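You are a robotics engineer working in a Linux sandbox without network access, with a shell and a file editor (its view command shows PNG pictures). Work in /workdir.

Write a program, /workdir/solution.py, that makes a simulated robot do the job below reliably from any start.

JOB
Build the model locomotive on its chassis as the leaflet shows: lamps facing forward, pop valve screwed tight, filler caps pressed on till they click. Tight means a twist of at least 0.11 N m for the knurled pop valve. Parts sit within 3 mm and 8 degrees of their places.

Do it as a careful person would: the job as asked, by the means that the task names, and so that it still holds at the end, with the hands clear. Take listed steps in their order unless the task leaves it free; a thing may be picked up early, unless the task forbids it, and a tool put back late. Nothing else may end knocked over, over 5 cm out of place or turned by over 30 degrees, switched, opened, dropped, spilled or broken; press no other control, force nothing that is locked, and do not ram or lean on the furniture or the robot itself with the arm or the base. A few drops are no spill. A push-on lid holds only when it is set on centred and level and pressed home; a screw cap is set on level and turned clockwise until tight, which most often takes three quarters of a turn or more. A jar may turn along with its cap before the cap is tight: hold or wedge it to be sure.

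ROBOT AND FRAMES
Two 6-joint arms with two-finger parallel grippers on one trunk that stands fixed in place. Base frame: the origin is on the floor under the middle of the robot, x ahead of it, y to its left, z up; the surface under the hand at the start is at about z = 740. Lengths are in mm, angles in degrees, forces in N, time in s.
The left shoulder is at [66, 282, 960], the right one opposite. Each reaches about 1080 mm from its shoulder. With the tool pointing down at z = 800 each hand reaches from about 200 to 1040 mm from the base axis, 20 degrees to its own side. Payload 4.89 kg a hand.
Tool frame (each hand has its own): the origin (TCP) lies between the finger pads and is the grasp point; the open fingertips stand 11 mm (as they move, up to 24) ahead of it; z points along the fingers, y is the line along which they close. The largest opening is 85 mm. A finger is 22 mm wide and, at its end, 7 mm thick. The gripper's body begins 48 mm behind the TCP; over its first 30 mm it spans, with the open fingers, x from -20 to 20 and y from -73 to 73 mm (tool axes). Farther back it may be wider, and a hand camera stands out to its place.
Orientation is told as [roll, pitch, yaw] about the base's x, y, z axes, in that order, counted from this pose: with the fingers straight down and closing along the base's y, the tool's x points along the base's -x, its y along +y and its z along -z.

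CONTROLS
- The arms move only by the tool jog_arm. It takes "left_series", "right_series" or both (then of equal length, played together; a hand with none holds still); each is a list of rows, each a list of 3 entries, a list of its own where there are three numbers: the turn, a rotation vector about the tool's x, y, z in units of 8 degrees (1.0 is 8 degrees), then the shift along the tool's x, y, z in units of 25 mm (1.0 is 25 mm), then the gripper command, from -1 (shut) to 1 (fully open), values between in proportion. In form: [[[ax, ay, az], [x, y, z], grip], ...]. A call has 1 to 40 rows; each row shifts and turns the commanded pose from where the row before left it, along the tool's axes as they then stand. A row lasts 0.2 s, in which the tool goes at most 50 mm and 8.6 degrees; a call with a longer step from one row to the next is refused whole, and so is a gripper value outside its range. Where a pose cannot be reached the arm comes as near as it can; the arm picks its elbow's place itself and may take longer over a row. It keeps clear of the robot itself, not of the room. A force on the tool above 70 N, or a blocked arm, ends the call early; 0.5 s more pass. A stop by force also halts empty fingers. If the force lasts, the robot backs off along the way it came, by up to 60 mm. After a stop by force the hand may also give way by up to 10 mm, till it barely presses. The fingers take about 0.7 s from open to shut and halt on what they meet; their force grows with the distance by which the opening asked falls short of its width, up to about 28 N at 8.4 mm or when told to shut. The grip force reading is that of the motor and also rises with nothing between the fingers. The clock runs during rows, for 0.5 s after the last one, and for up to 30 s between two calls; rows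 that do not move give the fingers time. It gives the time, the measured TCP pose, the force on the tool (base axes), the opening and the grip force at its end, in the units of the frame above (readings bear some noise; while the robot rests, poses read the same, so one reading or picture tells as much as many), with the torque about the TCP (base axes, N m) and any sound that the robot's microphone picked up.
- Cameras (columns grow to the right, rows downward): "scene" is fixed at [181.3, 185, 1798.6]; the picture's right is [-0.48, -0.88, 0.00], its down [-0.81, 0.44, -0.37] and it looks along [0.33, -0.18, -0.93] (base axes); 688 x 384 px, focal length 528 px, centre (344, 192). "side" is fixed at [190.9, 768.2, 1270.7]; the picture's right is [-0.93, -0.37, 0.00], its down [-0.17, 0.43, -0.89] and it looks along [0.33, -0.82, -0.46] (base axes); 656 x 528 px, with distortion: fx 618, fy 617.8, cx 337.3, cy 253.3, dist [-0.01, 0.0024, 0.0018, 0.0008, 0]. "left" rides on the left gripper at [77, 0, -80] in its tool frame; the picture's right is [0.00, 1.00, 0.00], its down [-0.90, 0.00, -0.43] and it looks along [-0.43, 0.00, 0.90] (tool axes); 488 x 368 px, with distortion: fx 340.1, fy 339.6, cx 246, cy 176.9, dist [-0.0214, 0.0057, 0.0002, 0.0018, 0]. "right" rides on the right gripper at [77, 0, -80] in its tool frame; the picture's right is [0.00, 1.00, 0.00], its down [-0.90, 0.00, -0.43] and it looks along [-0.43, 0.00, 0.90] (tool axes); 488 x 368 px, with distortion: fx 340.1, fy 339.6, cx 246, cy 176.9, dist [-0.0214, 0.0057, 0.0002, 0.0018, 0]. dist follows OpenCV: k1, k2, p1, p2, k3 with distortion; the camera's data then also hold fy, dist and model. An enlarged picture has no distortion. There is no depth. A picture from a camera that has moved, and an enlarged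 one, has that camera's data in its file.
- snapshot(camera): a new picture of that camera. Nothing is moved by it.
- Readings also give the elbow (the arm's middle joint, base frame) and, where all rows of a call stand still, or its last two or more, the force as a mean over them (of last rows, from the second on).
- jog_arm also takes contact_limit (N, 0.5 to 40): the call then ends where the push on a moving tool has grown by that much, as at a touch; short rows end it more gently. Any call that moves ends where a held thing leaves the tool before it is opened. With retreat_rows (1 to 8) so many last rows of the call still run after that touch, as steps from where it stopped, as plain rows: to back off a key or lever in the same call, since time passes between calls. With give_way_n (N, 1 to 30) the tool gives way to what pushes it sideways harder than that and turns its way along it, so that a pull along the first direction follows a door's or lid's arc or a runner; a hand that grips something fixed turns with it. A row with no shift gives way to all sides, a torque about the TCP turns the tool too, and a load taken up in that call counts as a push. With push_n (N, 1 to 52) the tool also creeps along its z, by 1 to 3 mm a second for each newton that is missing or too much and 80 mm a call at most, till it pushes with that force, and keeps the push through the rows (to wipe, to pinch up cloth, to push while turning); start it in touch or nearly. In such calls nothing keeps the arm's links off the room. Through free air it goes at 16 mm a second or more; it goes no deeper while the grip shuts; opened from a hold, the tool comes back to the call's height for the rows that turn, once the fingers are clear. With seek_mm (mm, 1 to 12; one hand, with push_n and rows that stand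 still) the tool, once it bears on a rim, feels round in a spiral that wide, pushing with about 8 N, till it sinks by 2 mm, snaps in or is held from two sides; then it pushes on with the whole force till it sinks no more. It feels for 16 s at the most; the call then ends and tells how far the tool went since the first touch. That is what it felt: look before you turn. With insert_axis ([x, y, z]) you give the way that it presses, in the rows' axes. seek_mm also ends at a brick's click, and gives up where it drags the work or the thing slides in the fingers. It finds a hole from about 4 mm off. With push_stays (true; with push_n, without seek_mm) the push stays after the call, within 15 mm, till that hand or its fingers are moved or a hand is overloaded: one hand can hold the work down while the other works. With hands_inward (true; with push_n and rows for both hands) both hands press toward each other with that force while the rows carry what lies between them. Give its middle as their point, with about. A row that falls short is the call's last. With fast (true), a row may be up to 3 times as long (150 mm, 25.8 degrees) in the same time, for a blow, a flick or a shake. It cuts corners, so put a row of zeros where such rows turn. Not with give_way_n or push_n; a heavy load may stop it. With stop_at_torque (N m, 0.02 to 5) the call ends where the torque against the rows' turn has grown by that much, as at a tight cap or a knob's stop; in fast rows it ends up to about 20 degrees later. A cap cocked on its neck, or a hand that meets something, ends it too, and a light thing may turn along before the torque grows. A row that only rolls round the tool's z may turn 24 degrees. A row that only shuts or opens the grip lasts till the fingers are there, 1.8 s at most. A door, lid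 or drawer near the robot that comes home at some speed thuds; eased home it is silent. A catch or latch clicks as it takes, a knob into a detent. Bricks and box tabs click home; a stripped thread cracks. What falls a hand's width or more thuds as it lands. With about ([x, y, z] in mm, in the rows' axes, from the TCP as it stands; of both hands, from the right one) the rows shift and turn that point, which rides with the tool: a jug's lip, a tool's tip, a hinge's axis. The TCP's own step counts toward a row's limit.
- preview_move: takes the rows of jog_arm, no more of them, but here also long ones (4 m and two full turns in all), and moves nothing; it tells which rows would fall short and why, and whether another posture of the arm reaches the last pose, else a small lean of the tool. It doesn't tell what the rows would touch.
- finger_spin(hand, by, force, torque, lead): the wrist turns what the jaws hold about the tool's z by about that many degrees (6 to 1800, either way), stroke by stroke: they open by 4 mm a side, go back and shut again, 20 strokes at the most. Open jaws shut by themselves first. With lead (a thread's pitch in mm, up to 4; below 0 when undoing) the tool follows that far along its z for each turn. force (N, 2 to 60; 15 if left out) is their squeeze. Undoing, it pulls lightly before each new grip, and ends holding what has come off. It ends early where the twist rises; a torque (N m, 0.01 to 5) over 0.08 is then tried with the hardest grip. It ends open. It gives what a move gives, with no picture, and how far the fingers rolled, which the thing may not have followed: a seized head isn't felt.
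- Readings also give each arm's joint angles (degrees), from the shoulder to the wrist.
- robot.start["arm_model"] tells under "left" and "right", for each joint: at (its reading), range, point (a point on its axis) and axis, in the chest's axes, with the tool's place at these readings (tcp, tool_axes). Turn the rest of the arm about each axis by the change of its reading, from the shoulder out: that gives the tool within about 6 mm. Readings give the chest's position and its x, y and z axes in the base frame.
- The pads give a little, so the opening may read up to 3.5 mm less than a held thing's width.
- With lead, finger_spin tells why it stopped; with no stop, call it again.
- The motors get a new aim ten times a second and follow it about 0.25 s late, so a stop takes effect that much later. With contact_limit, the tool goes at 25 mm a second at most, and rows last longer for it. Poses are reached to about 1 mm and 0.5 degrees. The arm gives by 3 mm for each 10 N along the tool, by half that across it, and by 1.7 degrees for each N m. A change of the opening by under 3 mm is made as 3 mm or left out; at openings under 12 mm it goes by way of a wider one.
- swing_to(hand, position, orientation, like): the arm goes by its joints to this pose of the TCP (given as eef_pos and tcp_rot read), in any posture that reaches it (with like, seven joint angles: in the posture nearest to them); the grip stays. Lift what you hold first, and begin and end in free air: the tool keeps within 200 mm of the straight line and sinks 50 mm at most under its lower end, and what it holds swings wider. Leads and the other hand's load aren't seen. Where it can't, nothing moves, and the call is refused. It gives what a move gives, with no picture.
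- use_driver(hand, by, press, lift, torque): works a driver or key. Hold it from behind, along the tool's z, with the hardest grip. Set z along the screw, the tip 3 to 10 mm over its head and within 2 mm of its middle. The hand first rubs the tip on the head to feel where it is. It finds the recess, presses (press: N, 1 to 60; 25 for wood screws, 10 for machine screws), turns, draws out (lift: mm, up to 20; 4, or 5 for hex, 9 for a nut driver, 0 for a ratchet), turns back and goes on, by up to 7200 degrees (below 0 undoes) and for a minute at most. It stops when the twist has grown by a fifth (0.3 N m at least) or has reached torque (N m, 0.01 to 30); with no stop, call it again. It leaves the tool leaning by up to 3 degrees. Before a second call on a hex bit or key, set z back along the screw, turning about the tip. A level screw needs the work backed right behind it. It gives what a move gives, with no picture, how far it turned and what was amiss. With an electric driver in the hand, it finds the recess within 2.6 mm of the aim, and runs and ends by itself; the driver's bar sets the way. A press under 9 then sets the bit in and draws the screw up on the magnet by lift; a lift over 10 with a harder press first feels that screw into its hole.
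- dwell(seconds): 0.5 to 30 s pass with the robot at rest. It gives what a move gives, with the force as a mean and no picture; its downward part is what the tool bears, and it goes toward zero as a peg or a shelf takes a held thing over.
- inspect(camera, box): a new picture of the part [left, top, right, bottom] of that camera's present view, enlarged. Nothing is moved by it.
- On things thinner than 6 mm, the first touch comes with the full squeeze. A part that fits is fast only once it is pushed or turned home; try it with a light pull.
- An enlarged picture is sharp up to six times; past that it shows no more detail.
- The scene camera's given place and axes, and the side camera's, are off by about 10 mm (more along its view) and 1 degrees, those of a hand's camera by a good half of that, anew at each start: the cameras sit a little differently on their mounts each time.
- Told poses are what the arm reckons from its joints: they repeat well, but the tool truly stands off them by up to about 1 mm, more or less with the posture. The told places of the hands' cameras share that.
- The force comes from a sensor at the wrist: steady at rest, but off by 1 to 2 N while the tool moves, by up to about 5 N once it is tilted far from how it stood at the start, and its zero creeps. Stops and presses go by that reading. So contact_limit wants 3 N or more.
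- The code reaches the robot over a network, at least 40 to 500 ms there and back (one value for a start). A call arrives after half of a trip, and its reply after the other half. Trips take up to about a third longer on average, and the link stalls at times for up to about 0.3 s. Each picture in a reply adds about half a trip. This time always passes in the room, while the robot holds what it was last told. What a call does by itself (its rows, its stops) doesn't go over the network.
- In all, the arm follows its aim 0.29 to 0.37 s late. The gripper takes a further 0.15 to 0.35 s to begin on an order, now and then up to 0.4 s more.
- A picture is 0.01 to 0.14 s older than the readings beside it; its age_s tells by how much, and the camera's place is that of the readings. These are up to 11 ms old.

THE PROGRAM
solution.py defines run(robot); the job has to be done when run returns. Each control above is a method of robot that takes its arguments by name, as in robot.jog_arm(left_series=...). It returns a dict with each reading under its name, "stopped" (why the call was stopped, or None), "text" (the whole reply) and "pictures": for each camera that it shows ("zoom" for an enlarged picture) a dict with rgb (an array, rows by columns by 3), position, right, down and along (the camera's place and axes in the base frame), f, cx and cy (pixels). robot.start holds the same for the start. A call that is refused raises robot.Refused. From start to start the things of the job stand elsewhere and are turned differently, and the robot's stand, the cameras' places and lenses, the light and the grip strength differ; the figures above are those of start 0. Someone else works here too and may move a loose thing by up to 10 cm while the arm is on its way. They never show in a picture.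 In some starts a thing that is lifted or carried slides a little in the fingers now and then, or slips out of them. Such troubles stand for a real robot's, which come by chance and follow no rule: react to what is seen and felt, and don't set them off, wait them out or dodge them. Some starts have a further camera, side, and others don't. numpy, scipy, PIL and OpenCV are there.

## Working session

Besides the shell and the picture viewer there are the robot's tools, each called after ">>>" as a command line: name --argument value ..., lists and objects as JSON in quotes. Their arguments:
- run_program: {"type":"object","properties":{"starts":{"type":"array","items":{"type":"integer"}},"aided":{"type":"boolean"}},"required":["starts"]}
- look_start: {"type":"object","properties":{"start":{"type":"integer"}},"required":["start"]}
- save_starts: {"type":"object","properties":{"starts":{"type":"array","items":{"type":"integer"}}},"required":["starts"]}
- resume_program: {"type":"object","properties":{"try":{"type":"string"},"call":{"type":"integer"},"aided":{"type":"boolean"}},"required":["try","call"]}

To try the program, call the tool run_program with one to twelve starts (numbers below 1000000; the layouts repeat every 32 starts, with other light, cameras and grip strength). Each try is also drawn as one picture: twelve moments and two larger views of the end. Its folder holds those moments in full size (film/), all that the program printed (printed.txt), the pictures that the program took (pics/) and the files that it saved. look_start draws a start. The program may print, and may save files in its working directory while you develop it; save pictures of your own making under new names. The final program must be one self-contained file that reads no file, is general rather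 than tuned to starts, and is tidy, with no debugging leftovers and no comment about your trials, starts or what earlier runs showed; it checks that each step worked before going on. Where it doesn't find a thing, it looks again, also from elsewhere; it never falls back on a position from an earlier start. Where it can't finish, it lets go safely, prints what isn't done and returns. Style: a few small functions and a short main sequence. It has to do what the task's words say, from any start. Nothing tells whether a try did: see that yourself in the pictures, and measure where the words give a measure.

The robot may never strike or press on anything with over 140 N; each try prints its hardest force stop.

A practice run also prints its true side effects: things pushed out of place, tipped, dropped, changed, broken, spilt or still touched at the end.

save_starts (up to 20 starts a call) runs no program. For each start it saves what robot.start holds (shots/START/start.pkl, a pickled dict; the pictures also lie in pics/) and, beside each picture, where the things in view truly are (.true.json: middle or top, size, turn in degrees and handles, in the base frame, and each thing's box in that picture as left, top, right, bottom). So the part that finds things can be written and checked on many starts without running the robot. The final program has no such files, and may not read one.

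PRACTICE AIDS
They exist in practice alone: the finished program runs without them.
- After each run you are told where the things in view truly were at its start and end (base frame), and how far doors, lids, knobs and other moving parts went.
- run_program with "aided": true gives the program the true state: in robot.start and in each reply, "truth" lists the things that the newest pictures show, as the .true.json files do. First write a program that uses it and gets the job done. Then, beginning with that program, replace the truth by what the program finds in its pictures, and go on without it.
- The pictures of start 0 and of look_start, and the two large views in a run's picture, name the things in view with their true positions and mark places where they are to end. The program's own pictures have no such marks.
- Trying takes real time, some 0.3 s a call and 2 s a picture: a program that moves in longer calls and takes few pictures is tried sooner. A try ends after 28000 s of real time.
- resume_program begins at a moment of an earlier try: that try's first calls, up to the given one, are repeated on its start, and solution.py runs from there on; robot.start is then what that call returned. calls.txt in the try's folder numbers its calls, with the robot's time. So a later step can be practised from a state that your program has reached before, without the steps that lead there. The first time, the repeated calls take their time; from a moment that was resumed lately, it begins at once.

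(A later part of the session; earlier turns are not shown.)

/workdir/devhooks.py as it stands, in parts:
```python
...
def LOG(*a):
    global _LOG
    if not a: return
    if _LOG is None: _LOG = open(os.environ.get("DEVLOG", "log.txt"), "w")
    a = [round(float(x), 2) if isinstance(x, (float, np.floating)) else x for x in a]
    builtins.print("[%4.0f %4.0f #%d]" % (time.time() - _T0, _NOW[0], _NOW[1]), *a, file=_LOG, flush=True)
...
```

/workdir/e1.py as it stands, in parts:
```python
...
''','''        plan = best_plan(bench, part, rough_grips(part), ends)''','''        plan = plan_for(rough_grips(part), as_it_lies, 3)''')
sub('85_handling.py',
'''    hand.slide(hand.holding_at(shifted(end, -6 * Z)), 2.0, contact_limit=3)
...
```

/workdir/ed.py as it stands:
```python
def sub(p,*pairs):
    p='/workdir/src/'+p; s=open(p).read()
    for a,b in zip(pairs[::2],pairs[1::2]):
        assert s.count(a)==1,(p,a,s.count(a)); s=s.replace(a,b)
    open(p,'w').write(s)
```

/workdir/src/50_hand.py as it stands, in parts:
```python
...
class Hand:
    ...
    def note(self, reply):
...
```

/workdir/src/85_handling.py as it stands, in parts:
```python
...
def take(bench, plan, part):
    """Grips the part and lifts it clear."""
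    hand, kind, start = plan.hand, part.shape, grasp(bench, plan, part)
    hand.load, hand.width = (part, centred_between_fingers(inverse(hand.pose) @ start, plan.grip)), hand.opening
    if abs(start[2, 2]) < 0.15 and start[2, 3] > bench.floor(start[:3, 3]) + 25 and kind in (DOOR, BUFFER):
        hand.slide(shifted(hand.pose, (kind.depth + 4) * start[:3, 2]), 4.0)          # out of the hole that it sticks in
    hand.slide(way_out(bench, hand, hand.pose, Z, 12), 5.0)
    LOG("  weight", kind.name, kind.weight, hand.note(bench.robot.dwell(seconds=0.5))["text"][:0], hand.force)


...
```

```bash
cd /workdir && for s in 40 44 47; do echo == $s; ./L 026_start$s | grep -E "TESTDROP|SETBACK|DEADEND|=====" | uniq -f3 | awk '/TESTDROP|DEADEND/ || /something/ ' | cut -c1-130; done; ./S 026 | grep -vE "TESTDROP|left the fingers" | cut -c1-200
```

```text
== 40
429#108 TESTDROP side tank 16 of 32 [4. -88. 39.]
774#376 TESTDROP smokebox 18 of 39 [182. 10. 29.]
872#451 TESTDROP chimney 1 of 40 [316. 110. -23.]
957#527 TESTDROP dome 5 of 53 [366. 56. -31.]
1037#601 TESTDROP pop valve 22 of 38 [-13. -50. 101.]
1331#786 TESTDROP gas tank 15 of 53 [122. -163. -14.]
1410#863 TESTDROP coal bunker 14 of 33 [-225. -25. 90.]
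1568#986 TESTDROP cab front 11 of 32 [-170. -7. 73.]
1682#1097 TESTDROP buffer 2 of 29 [76. -120. -21.]
1773#1181 TESTDROP buffer 12 of 104 [151. -177. -24.]
2067#1405 DEADEND no buffer was found
2116#1438 TESTDROP lamp 9 of 71 [32. -119. -35.]
== 44
575#225 TESTDROP filler cap 4 of 56 [-166. -103. -29.]
719#347 TESTDROP smokebox 13 of 70 [23. -147. 3.]
866#439 TESTDROP chimney 13 of 34 [198. 52. 24.]
1052#575 TESTDROP pop valve 4 of 31 [19. -92. 9.]
1353#741 TESTDROP gas tank 22 of 33 [-93. -47. 43.]
1367#751 SETBACK something is in the way of the gas tank 
1519#861 TESTDROP coal bunker 14 of 33 [-224. -26. 90.]
1602#937 TESTDROP cab front 5 of 80 [-213. -38. 3.]
1703#1015 TESTDROP cab roof 13 of 64 [286. -176. -34.]
2137#1383 DEADEND no buffer was found
2211#1446 TESTDROP lamp 6 of 46 [-6. 109. -9.]
2379#1578 TESTDROP lamp 19 of 56 [-318. 47. -33.]
== 47
445#111 TESTDROP side tank 10 of 75 [-150. -161. -28.]
534#188 TESTDROP side tank 19 of 44 [-151. -161. -3.]
703#312 TESTDROP filler cap 5 of 22 [5. -91. 14.]
951#486 TESTDROP chimney 9 of 80 [235. 104. -24.]
1456#803 TESTDROP coal bunker 11 of 33 [-262. -15. 81.]
1585#912 TESTDROP cab roof 20 of 78 [301. -107. -38.]
1745#1051 TESTDROP buffer 14 of 41 [153. -165. -19.]
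1983#1238 DEADEND no buffer was found
2060#1301 TESTDROP lamp 7 of 26 [99. -100. -35.]
== 026_start34 [1649 2096 #1085] 
644#318 seek [-0.09 -1.86 2.34 1.25 0.08 -0.52] F [1.6 -1. 2.4]
   check gas tank 0.0 0 [-0. 0. 0. 0. 0. -0.]
== 026_start40 [2290 2760 #1603] 
1522#947 seek [-0.25 0.59 -0.15 0.56 0.08 -0.16] F [0.2 -0.7 1.5]
2067#1405 DEADEND no buffer was found
== 026_start43 [1647 2042 #1091] 
1439#906 seek [-0.54 0.2 -0.1 0.41 0.18 0.16] F [-0.9 -1.4 -1. ]
== 026_start44 [2539 3302 #1779] 
1367#751 SETBACK something is in the way of the gas tank 
2137#1383 DEADEND no buffer was found
2180#1418 SETBACK the fingers did not close on the lamp 
2463#1667 < preview_move {} {} | left hand would fall short: row 10, 11, 12 (row 10: the arm would meet the robot's body; short by 8.0 mm and 2.0 degr
2463#1668 < preview_move {} {} | left hand would fall short: row 9, 10, 11, 14, 15, 16 (row 9: the arm would meet the robot's body; short by 4.0 mm an
2464#1669 < preview_move {} {} | left hand would fall short: row 11, 12, 13, 16, 17, 18, 19 (row 11: the arm would meet the robot's body; short by 4.0
2464#1670 < preview_move {} {} | left hand would fall short: row 14, 15, 16, 18, 19, 20, 21, 22, 23, 24 (row 14: the arm would meet the robot's body; 
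2464#1671 < preview_move {} {} | left hand would fall short: row 15, 16, 17, 18 (row 15: the arm would meet the robot's body; short by 3.0 mm and 1.0 
2466#1672 < preview_move {} {} | left hand would fall short: row 29, 30, 31 (row 29: the arm would meet the robot's body; short by 38.0 mm and 9.0 deg
2467#1673 < preview_move {} {} | left hand would fall short: row 30, 31, 32 (row 30: the arm would meet the robot's body; short by 48.0 mm and 12.0 de
2468#1674 < preview_move {} {} | left hand would fall short: row 30, 31, 32, 33 (row 30: the arm would meet the robot's body; short by 22.0 mm and 5.0
2469#1675 < preview_move {} {} | left hand would fall short: row 30, 31, 32 (row 30: the arm would meet the robot's body; short by 24.0 mm and 6.0 deg
2471#1676 < preview_move {} {} | left hand would fall short: row 36, 37, 38, 39 (row 36: the arm would meet the robot's body; short by 8.0 mm and 5.0 
2472#1677 < preview_move {} {} | left hand would fall short: row 37, 38, 39, 40 (row 37: the arm would meet the robot's body; short by 14.0 mm and 8.0
2473#1678 < preview_move {} {} | left hand would fall short: row 28, 29, 30, 31 (row 28: the arm would meet the robot's body; short by 7.0 mm and 4.0 
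2475#1679 < preview_move {} {} | left hand would fall short: row 37, 38, 39 (row 37: the arm would meet the robot's body; short by 21.0 mm and 11.0 de
2476#1680 < preview_move {} {} | left hand would fall short: row 17, 18, 19, 20, 21, 22, 23, 24, 25 (row 17: the arm would meet the robot's body; shor
2476#1681 < preview_move {} {} | left hand would fall short: row 14, 15, 16, 17, 18, 19, 20, 21, 22, 23, 24, 25, 26 (row 14: the arm would meet the ro
2477#1682 < preview_move {} {} | left hand would fall short: row 17, 18, 20, 21 (row 17: the arm would meet the robot's body; short by 16.0 mm and 3.0
2477#1683 < preview_move {} {} | left hand would fall short: row 21, 22, 23, 24, 25, 26 (row 21: the arm would meet the robot's body; short by 24.0 mm
2478#1684 < preview_move {} {} | left hand would fall short: row 16, 17, 18, 19, 20, 21, 22 (row 16: the arm would meet the robot's body; short by 21.
2478#1685 < preview_move {} {} | left hand would fall short: row 16, 17, 18, 19, 20, 21, 22, 23, 24, 25, 26, 27, 28 (row 16: the arm would meet the ro
2479#1686 < preview_move {} {} | left hand would fall short: row 14, 15, 16, 17, 18, 19, 20, 21, 22, 23 (row 14: the arm would meet the robot's body; 
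2479#1687 < preview_move {} {} | left hand would fall short: row 21, 22, 23, 24, 25, 26, 27, 28, 29, 30 (row 21: the arm would meet the robot's body; 
2480#1688 < preview_move {} {} | left hand would fall short: row 17, 18, 21, 22, 23, 24, 25, 26, 27, 28, 29, 30, 31, 32 (row 17: the arm would meet th
2480#1689 < preview_move {} {} | left hand would fall short: row 25, 26, 27, 28, 29, 30, 31 (row 25: the arm would meet the robot's body; short by 21.
2481#1690 < preview_move {} {} | left hand would fall short: row 19, 20, 21, 22, 23, 24, 25, 26, 27 (row 19: the arm would meet the robot's body; shor
2482#1691 < preview_move {} {} | left hand would fall short: row 13, 14, 15, 16, 17, 18, 19, 20 (row 13: the arm would meet the robot's body; short by
2482#1692 < preview_move {} {} | left hand would fall short: row 22, 23, 24, 25, 26, 27, 28, 29, 30, 31 (row 22: the arm would meet the robot's body; 
2483#1693 < preview_move {} {} | left hand would fall short: row 15, 17, 18, 19, 20, 21 (row 15: the arm would meet the robot's body; short by 16.0 mm
2483#1694 < preview_move {} {} | left hand would fall short: row 21, 22, 23, 31, 32, 33, 34, 35 (row 21: the arm would meet the robot's body; short by
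2484#1695 < preview_move {} {} | left hand would fall short: row 10, 11, 12 (row 10: the arm would meet the robot's body; short by 8.0 mm and 2.0 degr
2484#1696 < preview_move {} {} | left hand would fall short: row 9, 10, 11, 14, 15, 16 (row 9: the arm would meet the robot's body; short by 4.0 mm an
2484#1697 < preview_move {} {} | left hand would fall short: row 11, 12, 13, 16, 17, 18, 19 (row 11: the arm would meet the robot's body; short by 4.0
2484#1698 < preview_move {} {} | left hand would fall short: row 14, 15, 16, 18, 19, 20, 21, 22, 23, 24 (row 14: the arm would meet the robot's body; 
2485#1699 < preview_move {} {} | left hand would fall short: row 15, 16, 17, 18 (row 15: the arm would meet the robot's body; short by 3.0 mm and 1.0 
2486#1700 < preview_move {} {} | left hand would fall short: row 29, 30, 31 (row 29: the arm would meet the robot's body; short by 38.0 mm and 9.0 deg
2487#1701 < preview_move {} {} | left hand would fall short: row 30, 31, 32 (row 30: the arm would meet the robot's body; short by 48.0 mm and 12.0 de
2488#1702 < preview_move {} {} | left hand would fall short: row 30, 31, 32, 33 (row 30: the arm would meet the robot's body; short by 22.0 mm and 5.0
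2489#1703 < preview_move {} {} | left hand would fall short: row 30, 31, 32 (row 30: the arm would meet the robot's body; short by 24.0 mm and 6.0 deg
2491#1704 < preview_move {} {} | left hand would fall short: row 36, 37, 38, 39 (row 36: the arm would meet the robot's body; short by 8.0 mm and 5.0 
2491#1705 < preview_move {} {} | left hand would fall short: row 37, 38, 39, 40 (row 37: the arm would meet the robot's body; short by 14.0 mm and 8.0
2492#1706 < preview_move {} {} | left hand would fall short: row 28, 29, 30, 31 (row 28: the arm would meet the robot's body; short by 7.0 mm and 4.0 
2494#1707 < preview_move {} {} | left hand would fall short: row 37, 38, 39 (row 37: the arm would meet the robot's body; short by 21.0 mm and 11.0 de
2495#1708 < preview_move {} {} | left hand would fall short: row 12, 13, 15, 16, 17, 18, 19, 20, 21 (row 12: the arm would meet the robot's body; shor
2495#1709 < preview_move {} {} | left hand would fall short: row 17, 18, 19, 20, 21, 22, 23, 24, 25, 26, 27, 28, 29, 30 (row 17: the arm would meet th
2496#1710 < preview_move {} {} | left hand would fall short: row 15, 16, 17, 18, 19, 20, 21 (row 15: the arm would meet the robot's body; short by 20.
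2496#1711 < preview_move {} {} | left hand would fall short: row 13, 14, 15, 16, 17, 18, 19, 20, 21, 22 (row 13: the arm would meet the robot's body; 
2496#1712 < preview_move {} {} | left hand would fall short: row 22, 23, 24, 25, 26, 27, 28, 29, 30, 31, 32 (row 22: the arm would meet the robot's bo
2497#1713 < preview_move {} {} | left hand would fall short: row 25, 26, 27, 28, 29, 30, 31, 32, 33 (row 25: the arm would meet the robot's body; shor
2497#1714 < preview_move {} {} | left hand would fall short: row 25, 26, 27, 28, 29, 30, 31, 32, 33, 34 (row 25: the arm would meet the robot's body; 
2498#1715 < preview_move {} {} | left hand would fall short: row 15, 16, 20, 21, 22 (row 15: the arm would meet the robot's body; short by 3.0 mm and 
2498#1716 < preview_move {} {} | left hand would fall short: row 26, 27, 31, 32, 33, 34, 35, 36, 37, 38, 39 (row 26: the arm would meet the robot's bo
2499#1717 < preview_move {} {} | left hand would fall short: row 22, 23, 24, 25, 26, 27, 28, 29, 30, 31, 32 (row 22: the arm would meet the robot's bo
2499#1718 < preview_move {} {} | left hand would fall short: row 12, 13, 14, 17, 18, 19, 20, 21, 22 (row 12: the arm would meet the robot's body; shor
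2500#1719 < preview_move {} {} | left hand would fall short: row 20, 21, 22, 25, 26, 27, 28, 29, 30, 31, 32, 33 (row 20: the arm would meet the robot'
2500#1720 < preview_move {} {} | left hand would fall short: row 14, 15, 16, 17, 18, 19, 20, 21, 22, 23, 24, 25 (row 14: the arm would meet the robot'
2501#1721 < preview_move {} {} | left hand would fall short: row 24, 25, 26, 27, 28, 29, 30, 31, 32, 33, 34, 35, 36, 37, 38 (row 24: the arm would mee
2501#1722 < preview_move {} {} | left hand would fall short: row 22, 23, 24, 27, 28, 29, 30, 31, 32 (row 22: the arm would meet the robot's body; shor
2501#1723 < preview_move {} {} | left hand would fall short: row 26, 27, 28, 29, 30, 31, 32, 33, 34, 35 (row 26: the arm would meet the robot's body; 
2502#1724 < preview_move {} {} | left hand would fall short: row 26, 27, 29, 30, 31, 32, 33, 34 (row 26: the arm would meet the robot's body; short by
2502#1725 < preview_move {} {} | left hand would fall short: row 33, 34, 35 (row 33: the arm would meet the robot's body; short by 11.0 mm and 3.0 deg
2503#1726 < preview_move {} {} | left hand would fall short: row 25, 26, 27, 28, 29, 30, 31, 32, 33, 34, 35, 36 (row 25: the arm would meet the robot'
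2503#1727 < preview_move {} {} | left hand would fall short: row 22, 23, 24, 25, 26, 27, 28, 29, 30, 31, 32 (row 22: the arm would meet the robot's bo
2504#1728 < preview_move {} {} | left hand would fall short: row 21, 22, 23, 24, 25, 26, 27, 28, 29, 30, 31, 32, 33 (row 21: the arm would meet the ro
2505#1729 < preview_move {} {} | left hand would fall short: row 20, 21, 26, 27, 28, 29, 30, 31, 32 (row 20: the arm would meet the robot's body; shor
2505#1730 < preview_move {} {} | left hand would fall short: row 19, 20, 21, 22, 23, 24, 25, 26 (row 19: the arm would meet the robot's body; short by
2505#1731 < preview_move {} {} | left hand would fall short: row 10, 11, 12 (row 10: the arm would meet the robot's body; short by 8.0 mm and 2.0 degr
2505#1732 < preview_move {} {} | left hand would fall short: row 9, 10, 11, 14, 15, 16 (row 9: the arm would meet the robot's body; short by 4.0 mm an
2506#1733 < preview_move {} {} | left hand would fall short: row 11, 12, 13, 16, 17, 18, 19 (row 11: the arm would meet the robot's body; short by 4.0
2506#1734 < preview_move {} {} | left hand would fall short: row 14, 15, 16, 18, 19, 20, 21, 22, 23, 24 (row 14: the arm would meet the robot's body; 
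2506#1735 < preview_move {} {} | left hand would fall short: row 15, 16, 17, 18 (row 15: the arm would meet the robot's body; short by 3.0 mm and 1.0 
2508#1736 < preview_move {} {} | left hand would fall short: row 29, 30, 31 (row 29: the arm would meet the robot's body; short by 38.0 mm and 9.0 deg
2508#1737 < preview_move {} {} | left hand would fall short: row 30, 31, 32 (row 30: the arm would meet the robot's body; short by 48.0 mm and 12.0 de
2509#1738 < preview_move {} {} | left hand would fall short: row 30, 31, 32, 33 (row 30: the arm would meet the robot's body; short by 22.0 mm and 5.0
2511#1739 < preview_move {} {} | left hand would fall short: row 30, 31, 32 (row 30: the arm would meet the robot's body; short by 24.0 mm and 6.0 deg
2512#1740 < preview_move {} {} | left hand would fall short: row 36, 37, 38, 39 (row 36: the arm would meet the robot's body; short by 8.0 mm and 5.0 
2513#1741 < preview_move {} {} | left hand would fall short: row 37, 38, 39, 40 (row 37: the arm would meet the robot's body; short by 14.0 mm and 8.0
2514#1742 < preview_move {} {} | left hand would fall short: row 28, 29, 30, 31 (row 28: the arm would meet the robot's body; short by 7.0 mm and 4.0 
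2515#1743 < preview_move {} {} | left hand would fall short: row 37, 38, 39 (row 37: the arm would meet the robot's body; short by 21.0 mm and 11.0 de
2516#1744 < preview_move {} {} | left hand would fall short: row 27, 28, 29, 31, 32, 33, 34, 35, 36, 37 (row 27: the arm would meet the robot's body; 
2517#1745 < preview_move {} {} | left hand would fall short: row 12, 13, 14, 15, 16, 17, 18, 19, 20 (row 12: the arm would meet the robot's body; shor
2517#1746 < preview_move {} {} | left hand would fall short: row 15, 16, 17, 18, 19, 20, 21 (row 15: the arm would meet the robot's body; short by 21.
2518#1747 < preview_move {} {} | left hand would fall short: row 30, 31, 32, 38 (row 30: the arm would meet the robot's body; short by 4.0 mm and 1.0 
2518#1748 < preview_move {} {} | left hand would fall short: row 15 (row 15: the arm would meet the robot's body; short by 11.0 mm and 6.0 degrees; no
2519#1749 < preview_move {} {} | left hand would fall short: row 20, 21, 22, 23, 24, 25, 26, 27, 28, 29, 30, 31 (row 20: the arm would meet the robot'
2520#1750 < preview_move {} {} | left hand would fall short: row 24, 25, 26, 27, 28, 29, 30, 31, 32 (row 24: the arm would meet the robot's body; shor
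2520#1751 < preview_move {} {} | left hand would fall short: row 22, 23, 24, 30, 31, 32, 33, 34, 35, 36, 37, 38 (row 22: the arm would meet the robot'
2520#1752 < preview_move {} {} | left hand would fall short: row 19, 20, 21 (row 19: the arm would meet the robot's body; short by 9.0 mm and 2.0 degr
2521#1753 < preview_move {} {} | left hand would fall short: row 14, 15 (row 14: the arm would meet the robot's body; short by 15.0 mm and 5.0 degrees
2521#1754 < preview_move {} {} | left hand would fall short: row 27, 28, 29, 30, 31 (row 27: the arm would meet the robot's body; short by 12.0 mm and
2522#1755 < preview_move {} {} | left hand would fall short: row 11, 12, 13, 15, 16, 17, 18, 19, 20, 21, 22, 23, 24 (row 11: the arm would meet the ro
2522#1756 < preview_move {} {} | left hand would fall short: row 14, 15, 16, 18, 19, 20, 21, 22, 23, 24, 25, 26, 27, 28, 29 (row 14: the arm would mee
2523#1757 < preview_move {} {} | left hand would fall short: row 14, 15, 16, 17, 18, 19, 20, 21, 22, 23 (row 14: the arm would meet the robot's body; 
2523#1758 < preview_move {} {} | left hand would fall short: row 18, 19, 20, 21, 22, 23, 24, 25, 26, 27 (row 18: the arm would meet the robot's body; 
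2524#1759 < preview_move {} {} | left hand would fall short: row 19, 20, 21, 24, 25, 26, 27, 28 (row 19: the arm would meet the robot's body; short by
2524#1760 < preview_move {} {} | left hand would fall short: row 12, 13, 14, 15, 16, 17, 18, 19, 20, 21, 22 (row 12: the arm would meet the robot's bo
2524#1761 < preview_move {} {} | left hand would fall short: row 16, 17, 18, 19, 20 (row 16: the arm would meet the robot's body; short by 12.0 mm and
   check gas tank 0.0 0 [0. 0. 0. -0. -0. 0.]
== 026_start46 [2071 2477 #1340] 
1522#835 SETBACK something is in the way of the gas tank 
== 026_start47 [2135 2868 #1382] 
1983#1238 DEADEND no buffer was found
```

```bash
cd /workdir && cat src/25_kit.py
```

```text
@dataclass
class Badge:
    """The round mark that tells one side of a part from those that look much like it."""
    facing: np.ndarray
    inside: np.ndarray      # points within the mark
    beside: np.ndarray      # points next to it
    weights: np.ndarray     # bring the difference of their tones to about 1
    mixups: list            # motions that put those other sides in its place


class Kind(Shape):
    """A kind of part. It goes on along its own -z by `depth`, and looks the same `turns` times round that axis.

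    The last `proud` millimetres take pressing or screwing."""

    def __init__(self, name, pieces, turns, depth, pinches, proud=0.0, badge=None):
        super().__init__(pieces)
        self.name, self.depth, self.pinches, self.proud, self.badge = name, depth, pinches, proud, badge
        self.twins = np.array([pose(O, turn(Z, 360 * k / turns)) for k in range(turns)])
        points = grid(*[spaced(middle - half, middle + half, half / 14) for middle, half in zip(self.centre, self.half)])
        inside = self.distance(points) < 0
        self.balance, self.weight = points[inside].mean(0), inside.mean() * np.prod(2 * self.half) * 2.5e-5
        self.rests = self.resting_poses()

    def resting_poses(self):
        """The ways that the part can lie on level ground, with its centre over the origin."""
        def heights(ups):
            return ((self.balance - self.hull) @ ups.T).max(0)

        ups, found = -ConvexHull(self.hull).equations[:, :3], []
        if len(self.twins) == ROUND:
            ups = np.c_[np.hypot(ups[:, 0], ups[:, 1]), 0 * ups[:, 1], ups[:, 2]]
        for up in ups[np.argsort(heights(ups))]:
            if all(angle_between(self.twins[:, :3, :3] @ up, rest[2, :3]).min() > 25 for rest in found):
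                R = aligning(up, Z)
                if heights(unit(Z + 0.2 * spokes(Z, 12)) @ R).min() > heights(up) - 0.06:
                    found.append(pose(-(R @ self.centre) * [1, 1, 0] - (self.hull @ up).min() * Z, R))
        return np.array(found)


def pinch(axis, *spans, frame=pose()):
    """A way to grip: the axis that the fingers close along and the spans of the faces that they meet, in some frame."""
    return axis, spans, frame


def across(radius, low, high):
    return pinch(Y, (0, 0), (-radius, radius), (low, high))


def endwise(radius, low, high):
    return pinch(Z, (-radius, radius), (-radius, radius), (low, high))


ROUND = 24
CHASSIS = Shape(chassis_pieces())
STAND = Shape([piece for y in (-36, 36) for piece in stub(WOOD, at(0, y), -2, 7, 2.4)])       # holds the cab front up
TANK = Kind("side tank", tank_pieces(), 2, 8,
            [pinch(Y, (-36, 36), (-11.8, 11.8), (0, 29.8)), pinch(Z, (8, 47), (-11.8, 11.8), (0, 29.8)),
             pinch(X, (-4.5, 4.5), (0, 0), (30, 35))],
            badge=Badge(Z, 36 * Z + 3.4 * spokes(Z, 12), grid((-15, -11, 11, 15), (-6, 0, 6), [29.8]), at(2, 0, -2),
                        [pose(29.8 * Z, turn(X, 180))]))
CAP = Kind("filler cap", cap_pieces(), ROUND, 6, [across(8, 0, 10.5), endwise(4, 0, 13)], proud=2.0)
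BOILER = Kind("boiler", boiler_pieces(), 1, 8,
              [pinch(X, (-31, 28.9), (0, 0), (59, 67)), pinch(Z, (-16, 6), (0, 0), (0, 57.9)),
               *[pinch(Y, (-50, 50), (-23.9, 23.9), (0, 0), frame=pose(34 * Z, turn(X, roll)))
                 for roll in range(-60, 61, 20)]])
SMOKEBOX = Kind("smokebox", smokebox_pieces(), 1, 8,
                [pinch(Y, (-19.8, 19.8), (-27, 27), (34, 34)), pinch(X, (-19.8, 19.8), (-18, 18), (16, 54))],
                badge=Badge(X, at(19.8, 0, 34) + 6 * spokes(X, 12), at(19.8, 0, 34) + 15 * spokes(X, 12), at(-1, -1, -1),
                            [pose(O, turn(Z, 180))]))
CHIMNEY = Kind("chimney", chimney_pieces(), ROUND, 12, [across(8.8, 5, 36), across(11.5, 40, 42), endwise(7, 0, 46)])
DOME = Kind("dome", dome_pieces(), ROUND, 13, [across(14, 0, 17), endwise(2, 0, 31)])
VALVE = Kind("pop valve", valve_pieces(), ROUND, 9, [across(9.9, 0, 10.7), across(7.1, 26.3, 27.8), endwise(5, 0, 27.8)],
             proud=4.5)
DOOR = Kind("smokebox door", door_pieces(), ROUND, 20,
            [across(6.5, 8.6, 18.7), across(23.9, 0, 4.1), across(9.5, -19, 0), endwise(4.5, -20, 18.7)])
GAS = Kind("gas tank", gas_pieces(), ROUND, 8, [across(11, 0, 36), endwise(2.5, 0, 45)])
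BUNKER = Kind("coal bunker", cab_pieces(10.7, 35, 7.2), 1, 8,
              [pinch(X, (3.4, 11), (-45, 45), (84, 89.8)), pinch(X, (-10.7, 10.7), (-48, 48), (0, 35)),
               pinch(Z, (-10.7, 5.8), (-36, 36), (0, 35)), pinch(Y, (7.2, 7.2), (-2.5, 2.5), (90, 96))])
FRONT = Kind("cab front", cab_pieces(7.8, 9, 0), 2, 8,
             [pinch(X, (-3.8, 3.8), (-45, 45), (84, 89.8)), pinch(X, (-1.4, 1.4), (-48, 48), (12, 52)),
              pinch(Z, (1.4, 7.8), (-36, 36), (0, 9)), across(2.5, 90, 96)])
ROOF = Kind("cab roof", roof_pieces(), 2, 7,
            [pinch(X, (-10.8, 10.8), (-14.8, 14.8), (3.6, 16)), pinch(Y, (-10.8, 10.8), (-14.8, 14.8), (3.6, 16)),
             pinch(X, (-33.8, 33.8), (-50, 50), (0, 3.6))])
BUFFER = Kind("buffer", buffer_pieces(), ROUND, 17,
              [across(6.9, 0, 14), across(10.9, 14, 16.6), across(3.9, -16, 0), endwise(2, -17.1, 16.6)])
LAMP = Kind("lamp", lamp_pieces(), 1, 9,
            [pinch(Y, (-7.9, 7.9), (-7.9, 7.9), (0, 19.9)), pinch(X, (-7.9, 10), (-4.5, 4.5), (6, 16)), endwise(3, 0, 24),
             *[pinch(Y, (0, 0), (-3.8, 3.8), (19.9, 24), frame=pose(O, turn(Z, yaw))) for yaw in range(0, 180, 15)]],
            badge=Badge(X, at(10.1, 0, 11) + 2.5 * spokes(X, 12), grid([7.9], (-6, 6), (2, 3, 4, 17, 18)), at(5, 0, -5),
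                        [pose(O, turn(Z, yaw)) for yaw in (90, 180, 270)]))


@dataclass(eq=False)
class Step:
    """A part and its place in the locomotive's frame."""
    kind: Kind
    place: np.ndarray


def leaflet_steps():
    places = [(TANK, 0, 39, 0.6), (TANK, 0, -39, 0.6), (CAP, 0, 39, 30.6), (CAP, 0, -39, 30.6), (BOILER, 5, 0, 0.6),
              (SMOKEBOX, 81, 0, 0.6), (CHIMNEY, 81, 0, 62.4), (DOME, 27, 0, 59.7), (VALVE, -22, 0, 59.7),
              (DOOR, 101, 0, 34.3), (GAS, -83, 0, 0.6), (BUNKER, -111, 0, 0.6), (FRONT, -60, 0, 0.6), (ROOF, -82, 0, 90.6),
              (BUFFER, 122, 32, -13.8), (BUFFER, 122, -32, -13.8), (LAMP, 111, 41, 0.6), (LAMP, 111, -41, 0.6)]
    return [Step(kind, pose(position, turn(Y, 90 * (kind in (DOOR, BUFFER))))) for kind, *position in places]
```

```bash
cd /workdir && sed -i 's/|Error|short"/|Error|fell short"/' S && cat L && ./L 026_start44 | grep -nE "buffer|gas tank|TESTDROP" | grep -vE "preview" | cut -c1-170 | head -40
```

```text
#!/bin/bash
# L [run-prefix] : prints the log of the (last) run
d=$(ls -d /workdir/runs/$1 2>/dev/null || ls -d /workdir/runs/$1* | tail -1); sed "s/np.float64//g; s/  */ /g; s/\([0-9]\.[0-9][0-9]\)[0-9]*/\1/g; s/^\[ *\([0-9]*\) [0-9]* #\([0-9]*\)\]/\1#\2/; s/\[ /[/g" $d/log.txt | grep -v "changed by as much" | grep -v "{.stops so far" | cut -c1-${W:-240}
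25:216#90 survey 0.66 gas tank 0.75 0.91 [-18. -107. -71. 0. 0. -38.]
29:237#90 survey 0.66 buffer 0.68 0.53 [141. -153. -63. 12. -76. 21.]
30:240#90 survey 0.66 buffer 0.72 0.5 [45. -153. -64. -64. 51. 57.]
39:373#90 shut in? buffer 2.99 3.49
93:575#225 TESTDROP filler cap 4 of 56 [-166. -103. -29.]
134:719#347 TESTDROP smokebox 13 of 70 [23. -147. 3.]
139:738#371 moved? buffer 0.15 230
141:753#371 survey 0.66 buffer 0.36 0.26 [320. -88. -59. -109. 9. -142.]
142:756#371 survey 0.55 buffer 0.24 0.09 [58. -144. -10. 12. 10. 2.]
143:758#371 survey 0 buffer 0.35 0.42 [326. -89. -60. -46. 67. -72.]
144:761#371 survey 0 buffer 0.17 0.09 [60. -144. -22. 4. 7. 23.]
145:764#371 survey 0 buffer 0.6 0.52 [27. -133. -56. 12. -1. 53.]
147:786#389 moved? buffer 0.0 142
149:798#389 survey 0.66 buffer 0.66 0.42 [245. 10. -55. 99. 34. -115.]
150:799#389 survey 0.55 buffer 0.62 0.41 [244. 8. -55. 94. 46. -125.]
169:866#439 TESTDROP chimney 13 of 34 [198. 52. 24.]
173:884#463 moved? gas tank 0.38 10
174:884#463 moved? buffer 0.21 104
176:894#463 survey 0.66 buffer 0.44 0.18 [87. 40. 16. -48. -21. 34.]
177:895#463 survey 0.55 buffer 0.39 0.06 [244. 12. -55. 72. 41. -132.]
178:896#463 survey 0 buffer 0.46 0.3 [252. 16. -54. -38. -105. 99.]
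223:1052#575 TESTDROP pop valve 4 of 31 [19. -92. 9.]
227:1068#599 moved? buffer 0.28 60
229:1080#599 survey 0.66 buffer 0.55 0.71 [235. 20. -62. 85. -39. 84.]
230:1083#599 survey 0.55 buffer 0.54 0.49 [245. 16. -62. 34. -60. 53.]
231:1085#599 survey 0 buffer 0.55 0.55 [246. 17. -63. 66. -21. -28.]
277:1330#723 ===== gas tank
278:1338#729 examined gas tank right 195 0.76 0.96 0.0 [-0.1 0.7 -0.4 -0.2 -0.4 -145.3]
281:1345#737 gripped gas tank opening 22.0 of 22.0 miss [0.42 0.05 -0.51 -0.4 0.06 0.03] F [-0.4 -0.6 0.8]
282:1346#739 weight gas tank 0.36 [-0.3 -0.9 -0.3]
283:1353#741 TESTDROP gas tank 22 of 33 [-93. -47. 43.]
287:1367#751 SETBACK something is in the way of the gas tank 
292:1408#781 ===== gas tank
294:1422#794 examined gas tank right 206 0.15 -1.0 0.0 [-6.2 6.8 3.7 5.5 7.8 0.1]
295:1430#806 moved? buffer 0.0 55
296:1434#806 survey 0.66 gas tank 0.82 0.98 [24. -171. -59. -102. -43. -101.]
297:1435#806 survey 0.66 buffer 0.58 -0.03 [118. 31. 14. -107. 47. 88.]
298:1437#806 survey 0.55 buffer 0.6 -0.05 [117. 30. 15. -106. 45. 88.]
299:1446#812 examined gas tank right 216 0.74 0.97 0.0 [-0.3 -0.5 1.2 -0.8 1.1 -79.8]
302:1455#820 gripped gas tank opening 22.0 of 22.0 miss [-0.47 0.45 -0.06 0.25 -0.09 -0.43] F [-0.5 0. -0.3]
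```

```bash
cd /workdir && grep -nE "MAT_SPANS|TABLE_TOP|MAT_TOP" src/20_things.py; sed -n '/def surroundings/,$p' src/20_things.py; ls runs/026_start44 runs/026_start44/film
```

```text
6:MAT_TOP, TABLE_TOP = -72.0, -81.0
7:MAT_SPANS = (-358, 358), (-191, 98)
107:    blocks = [(WOOD, (205.5, 227.5), (-66.5, -34.5), (MAT_TOP, -28)), (WOOD, (173, 193), (-177.5, -97.5), (MAT_TOP, -40)),
108:              (WOOD, (281.5, 333.5), (-141, -134), (MAT_TOP, -64)), (WOOD, (281.5, 333.5), (-87, -80), (MAT_TOP, -64)),
109:              (MOTLEY, (-141, 141), (-57, 57), (MAT_TOP, -58)), (MOTLEY, (-124, 102), (-52, 52), (-58, -3.5)),
110:              (MOTLEY, (-141, -124), (-53, 53), (-25, -0.5)), (MAT, *MAT_SPANS, (TABLE_TOP, MAT_TOP)),
111:              (WOOD, *TABLE_SPANS, (-120, TABLE_TOP)), (MOTLEY, (-1200, 1200), (316, 400), (-120, 900))]
def surroundings():
    """What stands fixed round the chassis, in the locomotive's frame."""
    blocks = [(WOOD, (205.5, 227.5), (-66.5, -34.5), (MAT_TOP, -28)), (WOOD, (173, 193), (-177.5, -97.5), (MAT_TOP, -40)),
              (WOOD, (281.5, 333.5), (-141, -134), (MAT_TOP, -64)), (WOOD, (281.5, 333.5), (-87, -80), (MAT_TOP, -64)),
              (MOTLEY, (-141, 141), (-57, 57), (MAT_TOP, -58)), (MOTLEY, (-124, 102), (-52, 52), (-58, -3.5)),
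              (MOTLEY, (-141, -124), (-53, 53), (-25, -0.5)), (MAT, *MAT_SPANS, (TABLE_TOP, MAT_TOP)),
              (WOOD, *TABLE_SPANS, (-120, TABLE_TOP)), (MOTLEY, (-1200, 1200), (316, 400), (-120, 900))]
    return [Thing(Shape(box(*block)), pose()) for block in blocks]
runs/026_start44:
calls.txt
film
film.png
log.txt
pics
printed.txt
solution.py
views.pkl

runs/026_start44/film:
00_0s.png
01_83s.png
02_136s.png
03_311s.png
04_607s.png
05_832s.png
06_1152s.png
07_1426s.png
08_1950s.png
09_2672s.png
10_2962s.png
11_3314s.png
```

```bash
cd /workdir && nproc && python3 - <<'E'
from ed import sub
sub('85_handling.py',
"""    LOG("  weight", kind.name, kind.weight, hand.note(bench.robot.dwell(seconds=0.5))["text"][:0], hand.force)
""","")
E
python3 build.py dev
```

```text
2
2370 lines
```

>>> run_program --starts '[65,66,67,69,70,71]'

```text
start 65: the program ran to its end; ended at 1908 s after 993 calls; force stops 0; side effects: none; picture: runs/027_start65/film.png
truly, at the start (base frame, mm): side tank middle [453.0, 140.0, 767.0], turned 57.0 degrees; side tank middle [535.0, 31.0, 767.0], turned 147.0 degrees; green boiler middle [538.0, 344.0, 776.0], turned -160.0 degrees; black smokebox middle [944.0, -90.0, 786.0], turned -124.0 degrees; smokebox door middle [849.0, -206.0, 768.0], turned 168.0 degrees; copper capped chimney middle [1026.0, -104.0, 772.0], turned -89.0 degrees; brass dome middle [1053.0, -152.0, 764.0], turned 128.0 degrees; red gas tank middle [766.0, -163.0, 771.0], turned 31.0 degrees; cab front middle [595.0, 159.0, 797.0], turned -45.0 degrees; coal bunker middle [535.0, 219.0, 797.0], turned -45.0 degrees; cab roof middle [945.0, -317.0, 759.0], turned 115.0 degrees; front buffer middle [792.0, -129.0, 757.0],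 turned -37.0 degrees; white head lamp middle [441.0, 75.0, 749.0], turned -94.0 degrees; front buffer middle [653.0, -146.0, 747.0], turned -1.0 degrees; white head lamp middle [616.0, 8.0, 761.0], turned 128.0 degrees; tank filler cap middle [660.0, 26.0, 755.0], turned -45.0 degrees
truly, at the end (base frame, mm): side tank middle [756.0, 9.0, 839.0], turned -45.0 degrees; side tank middle [812.0, 64.0, 839.0], turned 135.0 degrees; green boiler middle [787.0, 33.0, 857.0], turned -45.0 degrees; black smokebox middle [841.0, -21.0, 858.0], turned -46.0 degrees; smokebox door middle [855.0, -35.0, 855.0], turned -45.0 degrees; copper capped chimney middle [841.0, -21.0, 906.0], turned -71.0 degrees; brass dome middle [803.0, 18.0, 895.0], turned 150.0 degrees; red gas tank middle [725.0, 95.0, 843.0], turned 87.0 degrees; cab front middle [741.0, 79.0, 869.0], turned 135.0 degrees; coal bunker middle [705.0, 115.0, 869.0], turned -45.0 degrees; cab roof middle [726.0, 95.0, 919.0], turned 134.0 degrees; front buffer middle [893.0, -28.0, 807.0], turned -43.0 degrees; white head lamp middle [834.0, -72.0, 833.0], turned -45.0 degrees; front buffer middle [847.0, -73.0, 807.0], turned -45.0 degrees; white head lamp middle [892.0, -14.0, 833.0], turned -45.0 degrees; tank filler cap middle [756.0, 9.0, 858.0], turned -41.0 degrees
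Setback: the filler cap is no longer where it was.
The locomotive is built.

start 66: the program ran to its end; ended at 2245 s after 1244 calls; force stops 0; side effects: none; picture: runs/027_start66/film.png
truly, at the start (base frame, mm): side tank middle [460.0, 140.0, 767.0], turned 82.0 degrees; side tank middle [545.0, 22.0, 767.0], turned -140.0 degrees; green boiler middle [644.0, 265.0, 785.0], turned -45.0 degrees; black smokebox middle [973.0, -95.0, 786.0], turned 0.0 degrees; smokebox door middle [911.0, -161.0, 777.0], turned -45.0 degrees; copper capped chimney middle [1050.0, -287.0, 763.0], turned -93.0 degrees; brass dome middle [1078.0, -221.0, 755.0], turned -86.0 degrees; red gas tank middle [739.0, -168.0, 771.0], turned -77.0 degrees; cab front middle [595.0, 159.0, 797.0], turned -45.0 degrees; coal bunker middle [535.0, 219.0, 797.0], turned -45.0 degrees; cab roof middle [951.0, -330.0, 758.0], turned -87.0 degrees; front buffer middle [784.0, -190.0, 757.0], turned -135.0 degrees; white head lamp middle [851.0, -205.0, 761.0], turned -141.0 degrees; front buffer middle [791.0, -134.0, 757.0], turned 121.0 degrees; white head lamp middle [630.0, -2.0, 761.0], turned -129.0 degrees; tank filler cap middle [728.0, -40.0, 755.0], turned 65.0 degrees
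truly, at the end (base frame, mm): side tank middle [757.0, 8.0, 839.0], turned -45.0 degrees; side tank middle [813.0, 63.0, 839.0], turned 135.0 degrees; green boiler middle [789.0, 32.0, 857.0], turned -44.0 degrees; black smokebox middle [838.0, -26.0, 860.0], turned -45.0 degrees; smokebox door middle [853.0, -40.0, 857.0], turned -44.0 degrees; copper capped chimney middle [831.0, -32.0, 907.0], turned -21.0 degrees; brass dome middle [804.0, 17.0, 895.0], turned -47.0 degrees; red gas tank middle [727.0, 94.0, 843.0], turned -17.0 degrees; cab front middle [742.0, 77.0, 869.0], turned 135.0 degrees; coal bunker middle [707.0, 113.0, 869.0], turned -45.0 degrees; cab roof middle [727.0, 93.0, 919.0], turned -45.0 degrees; front buffer middle [849.0, -74.0, 807.0], turned -43.0 degrees; white head lamp middle [948.0, -31.0, 758.0], turned -39.0 degrees; front buffer middle [894.0, -28.0, 807.0], turned -43.0 degrees; white head lamp middle [630.0, -2.0, 761.0], turned -129.0 degrees; tank filler cap middle [813.0, 63.0, 858.0], turned 127.0 degrees
Setback: the lamp would not go on.
Not set down yet: no free way for the hand.
Not set down yet: no free way for the hand.
Not set down yet: no free way for the hand.
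Not set down yet: no free way for the hand.
Setback: no free way for the hand.
Setback: the lamp cannot be got at where it lies.
Setback: the lamp cannot be got at where it lies.
Setback: the lamp cannot be got at where it lies.
Setback: the lamp cannot be got at where it lies.
Setback: the lamp cannot be got at where it lies.
Setback: the lamp cannot be got at where it lies.
Setback: the lamp cannot be got at where it lies.
Setback: the lamp cannot be got at where it lies.
Setback: the lamp cannot be got at where it lies.
Setback: the lamp cannot be got at where it lies.
Setback: the lamp cannot be got at where it lies.
Setback: the lamp cannot be got at where it lies.
Setback: the lamp cannot be got at where it lies.
Setback: the lamp cannot be got at where it lies.
Setback: the lamp cannot be got at where it lies.
Setback: the lamp cannot be got at where it lies.
Setback: the lamp cannot be got at where it lies.
Setback: the lamp cannot be got at where it lies.
Stopped: the lamp could not be put on.
Not done: lamp, lamp.

start 67: the program ran to its end; ended at 1753 s after 949 calls; force stops 0; side effects: none; picture: runs/027_start67/film.png
truly, at the start (base frame, mm): side tank middle [256.0, 240.0, 767.0], turned -127.0 degrees; side tank middle [290.0, 96.0, 767.0], turned 92.0 degrees; green boiler middle [513.0, 242.0, 785.0], turned 41.0 degrees; black smokebox middle [274.0, -206.0, 786.0], turned -16.0 degrees; smokebox door middle [394.0, -260.0, 768.0], turned -113.0 degrees; copper capped chimney middle [504.0, -474.0, 763.0], turned -79.0 degrees; brass dome middle [458.0, -348.0, 764.0], turned -17.0 degrees; red gas tank middle [251.0, -136.0, 771.0], turned 106.0 degrees; cab front middle [383.0, 142.0, 797.0], turned -90.0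 degrees; coal bunker middle [383.0, 227.0, 797.0], turned -90.0 degrees; cab roof middle [270.0, -441.0, 758.0], turned 72.0 degrees; front buffer middle [307.0, -297.0, 757.0], turned 161.0 degrees; white head lamp middle [473.0, 106.0, 761.0], turned 78.0 degrees; front buffer middle [291.0, -24.0, 756.0], turned -79.0 degrees; white head lamp middle [522.0, -4.0, 761.0], turned 105.0 degrees; tank filler cap middle [381.0, 95.0, 755.0], turned -26.0 degrees
truly, at the end (base frame, mm): side tank middle [391.0, -79.0, 839.0], turned 90.0 degrees; side tank middle [469.0, -80.0, 839.0], turned -90.0 degrees; green boiler middle [430.0, -84.0, 857.0], turned -89.0 degrees; black smokebox middle [430.0, -160.0, 858.0], turned -90.0 degrees; smokebox door middle [430.0, -181.0, 855.0], turned -90.0 degrees; copper capped chimney middle [430.0, -160.0, 906.0], turned -19.0 degrees; brass dome middle [430.0, -106.0, 895.0], turned 35.0 degrees; red gas tank middle [430.0, 3.0, 843.0], turned -41.0 degrees; cab front middle [431.0, -20.0, 869.0], turned -90.0 degrees; coal bunker middle [431.0, 32.0, 869.0], turned -90.0 degrees; cab roof middle [431.0, 2.0, 919.0], turned -90.0 degrees; front buffer middle [462.0, -202.0, 807.0], turned -90.0 degrees; white head lamp middle [389.0, -192.0, 833.0], turned -90.0 degrees; front buffer middle [398.0, -202.0, 807.0], turned -91.0 degrees; white head lamp middle [471.0, -191.0, 833.0], turned -90.0 degrees; tank filler cap middle [391.0, -79.0, 858.0], turned 133.0 degrees
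Setback: the smokebox door has left the fingers.
The locomotive is built.

start 69: the program ran to its end; ended at 1644 s after 902 calls; force stops 0; side effects: none; picture: runs/027_start69/film.png
truly, at the start (base frame, mm): side tank middle [614.0, 322.0, 763.0], turned 76.0 degrees; side tank middle [449.0, 96.0, 767.0], turned 91.0 degrees; green boiler middle [469.0, 290.0, 783.0], turned 56.0 degrees; black smokebox middle [680.0, -283.0, 786.0], turned -90.0 degrees; smokebox door middle [580.0, -308.0, 777.0], turned -90.0 degrees; copper capped chimney middle [576.0, -503.0, 763.0], turned 154.0 degrees; brass dome middle [817.0, -384.0, 754.0], turned 59.0 degrees; red gas tank middle [468.0, -31.0, 771.0], turned -15.0 degrees; cab front middle [583.0, 142.0, 797.0], turned -90.0 degrees; coal bunker middle [583.0, 227.0, 797.0], turned -90.0 degrees; cab roof middle [483.0, -423.0, 763.0], turned 19.0 degrees; front buffer middle [546.0, -228.0, 757.0], turned -104.0 degrees; white head lamp middle [455.0, -241.0, 761.0], turned 80.0 degrees; front buffer middle [491.0, -188.0, 757.0], turned 179.0 degrees; white head lamp middle [501.0, 63.0, 761.0], turned 47.0 degrees; tank filler cap middle [543.0, 52.0, 755.0], turned 106.0 degrees
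truly, at the end (base frame, mm): side tank middle [592.0, -81.0, 839.0], turned -90.0 degrees; side tank middle [669.0, -81.0, 839.0], turned -90.0 degrees; green boiler middle [630.0, -85.0, 857.0], turned -89.0 degrees; black smokebox middle [630.0, -161.0, 858.0], turned -90.0 degrees; smokebox door middle [630.0, -181.0, 855.0], turned -90.0 degrees; copper capped chimney middle [631.0, -161.0, 906.0], turned 118.0 degrees; brass dome middle [631.0, -107.0, 895.0], turned -174.0 degrees; red gas tank middle [630.0, 2.0, 843.0], turned -67.0 degrees; cab front middle [631.0, -21.0, 869.0], turned -90.0 degrees; coal bunker middle [630.0, 31.0, 869.0], turned -89.0 degrees; cab roof middle [630.0, 1.0, 919.0], turned -90.0 degrees; front buffer middle [663.0, -203.0, 807.0], turned -90.0 degrees; white head lamp middle [672.0, -193.0, 833.0], turned -90.0 degrees; front buffer middle [598.0, -203.0, 807.0], turned -90.0 degrees; white head lamp middle [589.0, -192.0, 833.0], turned -90.0 degrees; tank filler cap middle [592.0, -81.0, 858.0], turned 167.0 degrees
The locomotive is built.

start 70: the program ran to its end; ended at 1634 s after 856 calls; force stops 0; side effects: none; picture: runs/027_start70/film.png
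truly, at the start (base frame, mm): side tank middle [424.0, 300.0, 764.0], turned -112.0 degrees; side tank middle [426.0, 13.0, 767.0], turned -91.0 degrees; green boiler middle [661.0, 234.0, 785.0], turned 52.0 degrees; black smokebox middle [603.0, -296.0, 786.0], turned -40.0 degrees; smokebox door middle [530.0, -308.0, 777.0], turned -90.0 degrees; copper capped chimney middle [372.0, -393.0, 763.0], turned -72.0 degrees; brass dome middle [420.0, -440.0, 764.0], turned 75.0 degrees; red gas tank middle [401.0, -81.0, 771.0], turned -37.0 degrees; cab front middle [533.0, 142.0, 797.0], turned -90.0 degrees; coal bunker middle [533.0, 227.0, 797.0], turned -90.0 degrees; cab roof middle [634.0, -481.0, 748.0], turned 91.0 degrees; front buffer middle [423.0, -239.0, 757.0], turned 8.0 degrees; white head lamp middle [400.0, -191.0, 761.0], turned 84.0 degrees; front buffer middle [475.0, -48.0, 756.0], turned -87.0 degrees; white head lamp middle [457.0, -165.0, 761.0], turned 10.0 degrees; tank filler cap middle [588.0, 109.0, 755.0], turned 17.0 degrees
truly, at the end (base frame, mm): side tank middle [541.0, -80.0, 839.0], turned -90.0 degrees; side tank middle [619.0, -80.0, 839.0], turned 90.0 degrees; green boiler middle [580.0, -85.0, 857.0], turned -89.0 degrees; black smokebox middle [580.0, -160.0, 858.0], turned -89.0 degrees; smokebox door middle [581.0, -181.0, 855.0], turned -90.0 degrees; copper capped chimney middle [580.0, -160.0, 906.0], turned -44.0 degrees; brass dome middle [581.0, -107.0, 895.0], turned -179.0 degrees; red gas tank middle [581.0, 3.0, 843.0], turned 132.0 degrees; cab front middle [580.0, -20.0, 869.0], turned -90.0 degrees; coal bunker middle [581.0, 31.0, 869.0], turned -90.0 degrees; cab roof middle [580.0, 2.0, 919.0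], turned -90.0 degrees; front buffer middle [612.0, -202.0, 807.0], turned -90.0 degrees; white head lamp middle [540.0, -192.0, 833.0], turned -90.0 degrees; front buffer middle [549.0, -202.0, 807.0], turned -90.0 degrees; white head lamp middle [621.0, -192.0, 833.0], turned -90.0 degrees; tank filler cap middle [541.0, -80.0, 858.0], turned -26.0 degrees
Setback: the buffer has left the fingers.
The locomotive is built.

start 71: the program ran to its end; ended at 1753 s after 950 calls; force stops 0; side effects: none; picture: runs/027_start71/film.png
truly, at the start (base frame, mm): side tank middle [470.0, 134.0, 767.0], turned -45.0 degrees; side tank middle [600.0, 11.0, 767.0], turned 139.0 degrees; green boiler middle [644.0, 265.0, 785.0], turned -45.0 degrees; black smokebox middle [964.0, -109.0, 786.0], turned -148.0 degrees; smokebox door middle [863.0, -113.0, 768.0], turned 26.0 degrees; copper capped chimney middle [918.0, -184.0, 772.0], turned 12.0 degrees; brass dome middle [1084.0, -245.0, 755.0], turned 128.0 degrees; red gas tank middle [653.0, -153.0, 751.0], turned 131.0 degrees; cab front middle [595.0, 159.0, 797.0], turned -45.0 degrees; coal bunker middle [535.0, 219.0, 797.0], turned -45.0 degrees; cab roof middle [945.0, -293.0, 762.0], turned 158.0 degrees; front buffer middle [717.0, -160.0, 757.0], turned 122.0 degrees; white head lamp middle [797.0, -239.0, 761.0], turned -8.0 degrees; front buffer middle [806.0, -147.0, 756.0], turned -28.0 degrees; white head lamp middle [737.0, 201.0, 761.0], turned -62.0 degrees; tank filler cap middle [598.0, 115.0, 755.0], turned -45.0 degrees
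truly, at the end (base frame, mm): side tank middle [757.0, 8.0, 839.0], turned 135.0 degrees; side tank middle [813.0, 63.0, 839.0], turned 135.0 degrees; green boiler middle [789.0, 32.0, 857.0], turned -45.0 degrees; black smokebox middle [842.0, -21.0, 858.0], turned -44.0 degrees; smokebox door middle [857.0, -35.0, 855.0], turned -44.0 degrees; copper capped chimney middle [842.0, -22.0, 906.0], turned 80.0 degrees; brass dome middle [804.0, 17.0, 895.0], turned 120.0 degrees; red gas tank middle [726.0, 95.0, 843.0], turned 4.0 degrees; cab front middle [743.0, 78.0, 869.0], turned 135.0 degrees; coal bunker middle [707.0, 114.0, 869.0], turned -45.0 degrees; cab roof middle [727.0, 94.0, 919.0], turned 135.0 degrees; front buffer middle [849.0, -73.0, 807.0], turned -45.0 degrees; white head lamp middle [894.0, -15.0, 833.0], turned -45.0 degrees; front buffer middle [895.0, -28.0, 807.0], turned -44.0 degrees; white head lamp middle [836.0, -72.0, 833.0], turned -45.0 degrees; tank filler cap middle [757.0, 8.0, 858.0], turned 56.0 degrees
The locomotive is built.
```

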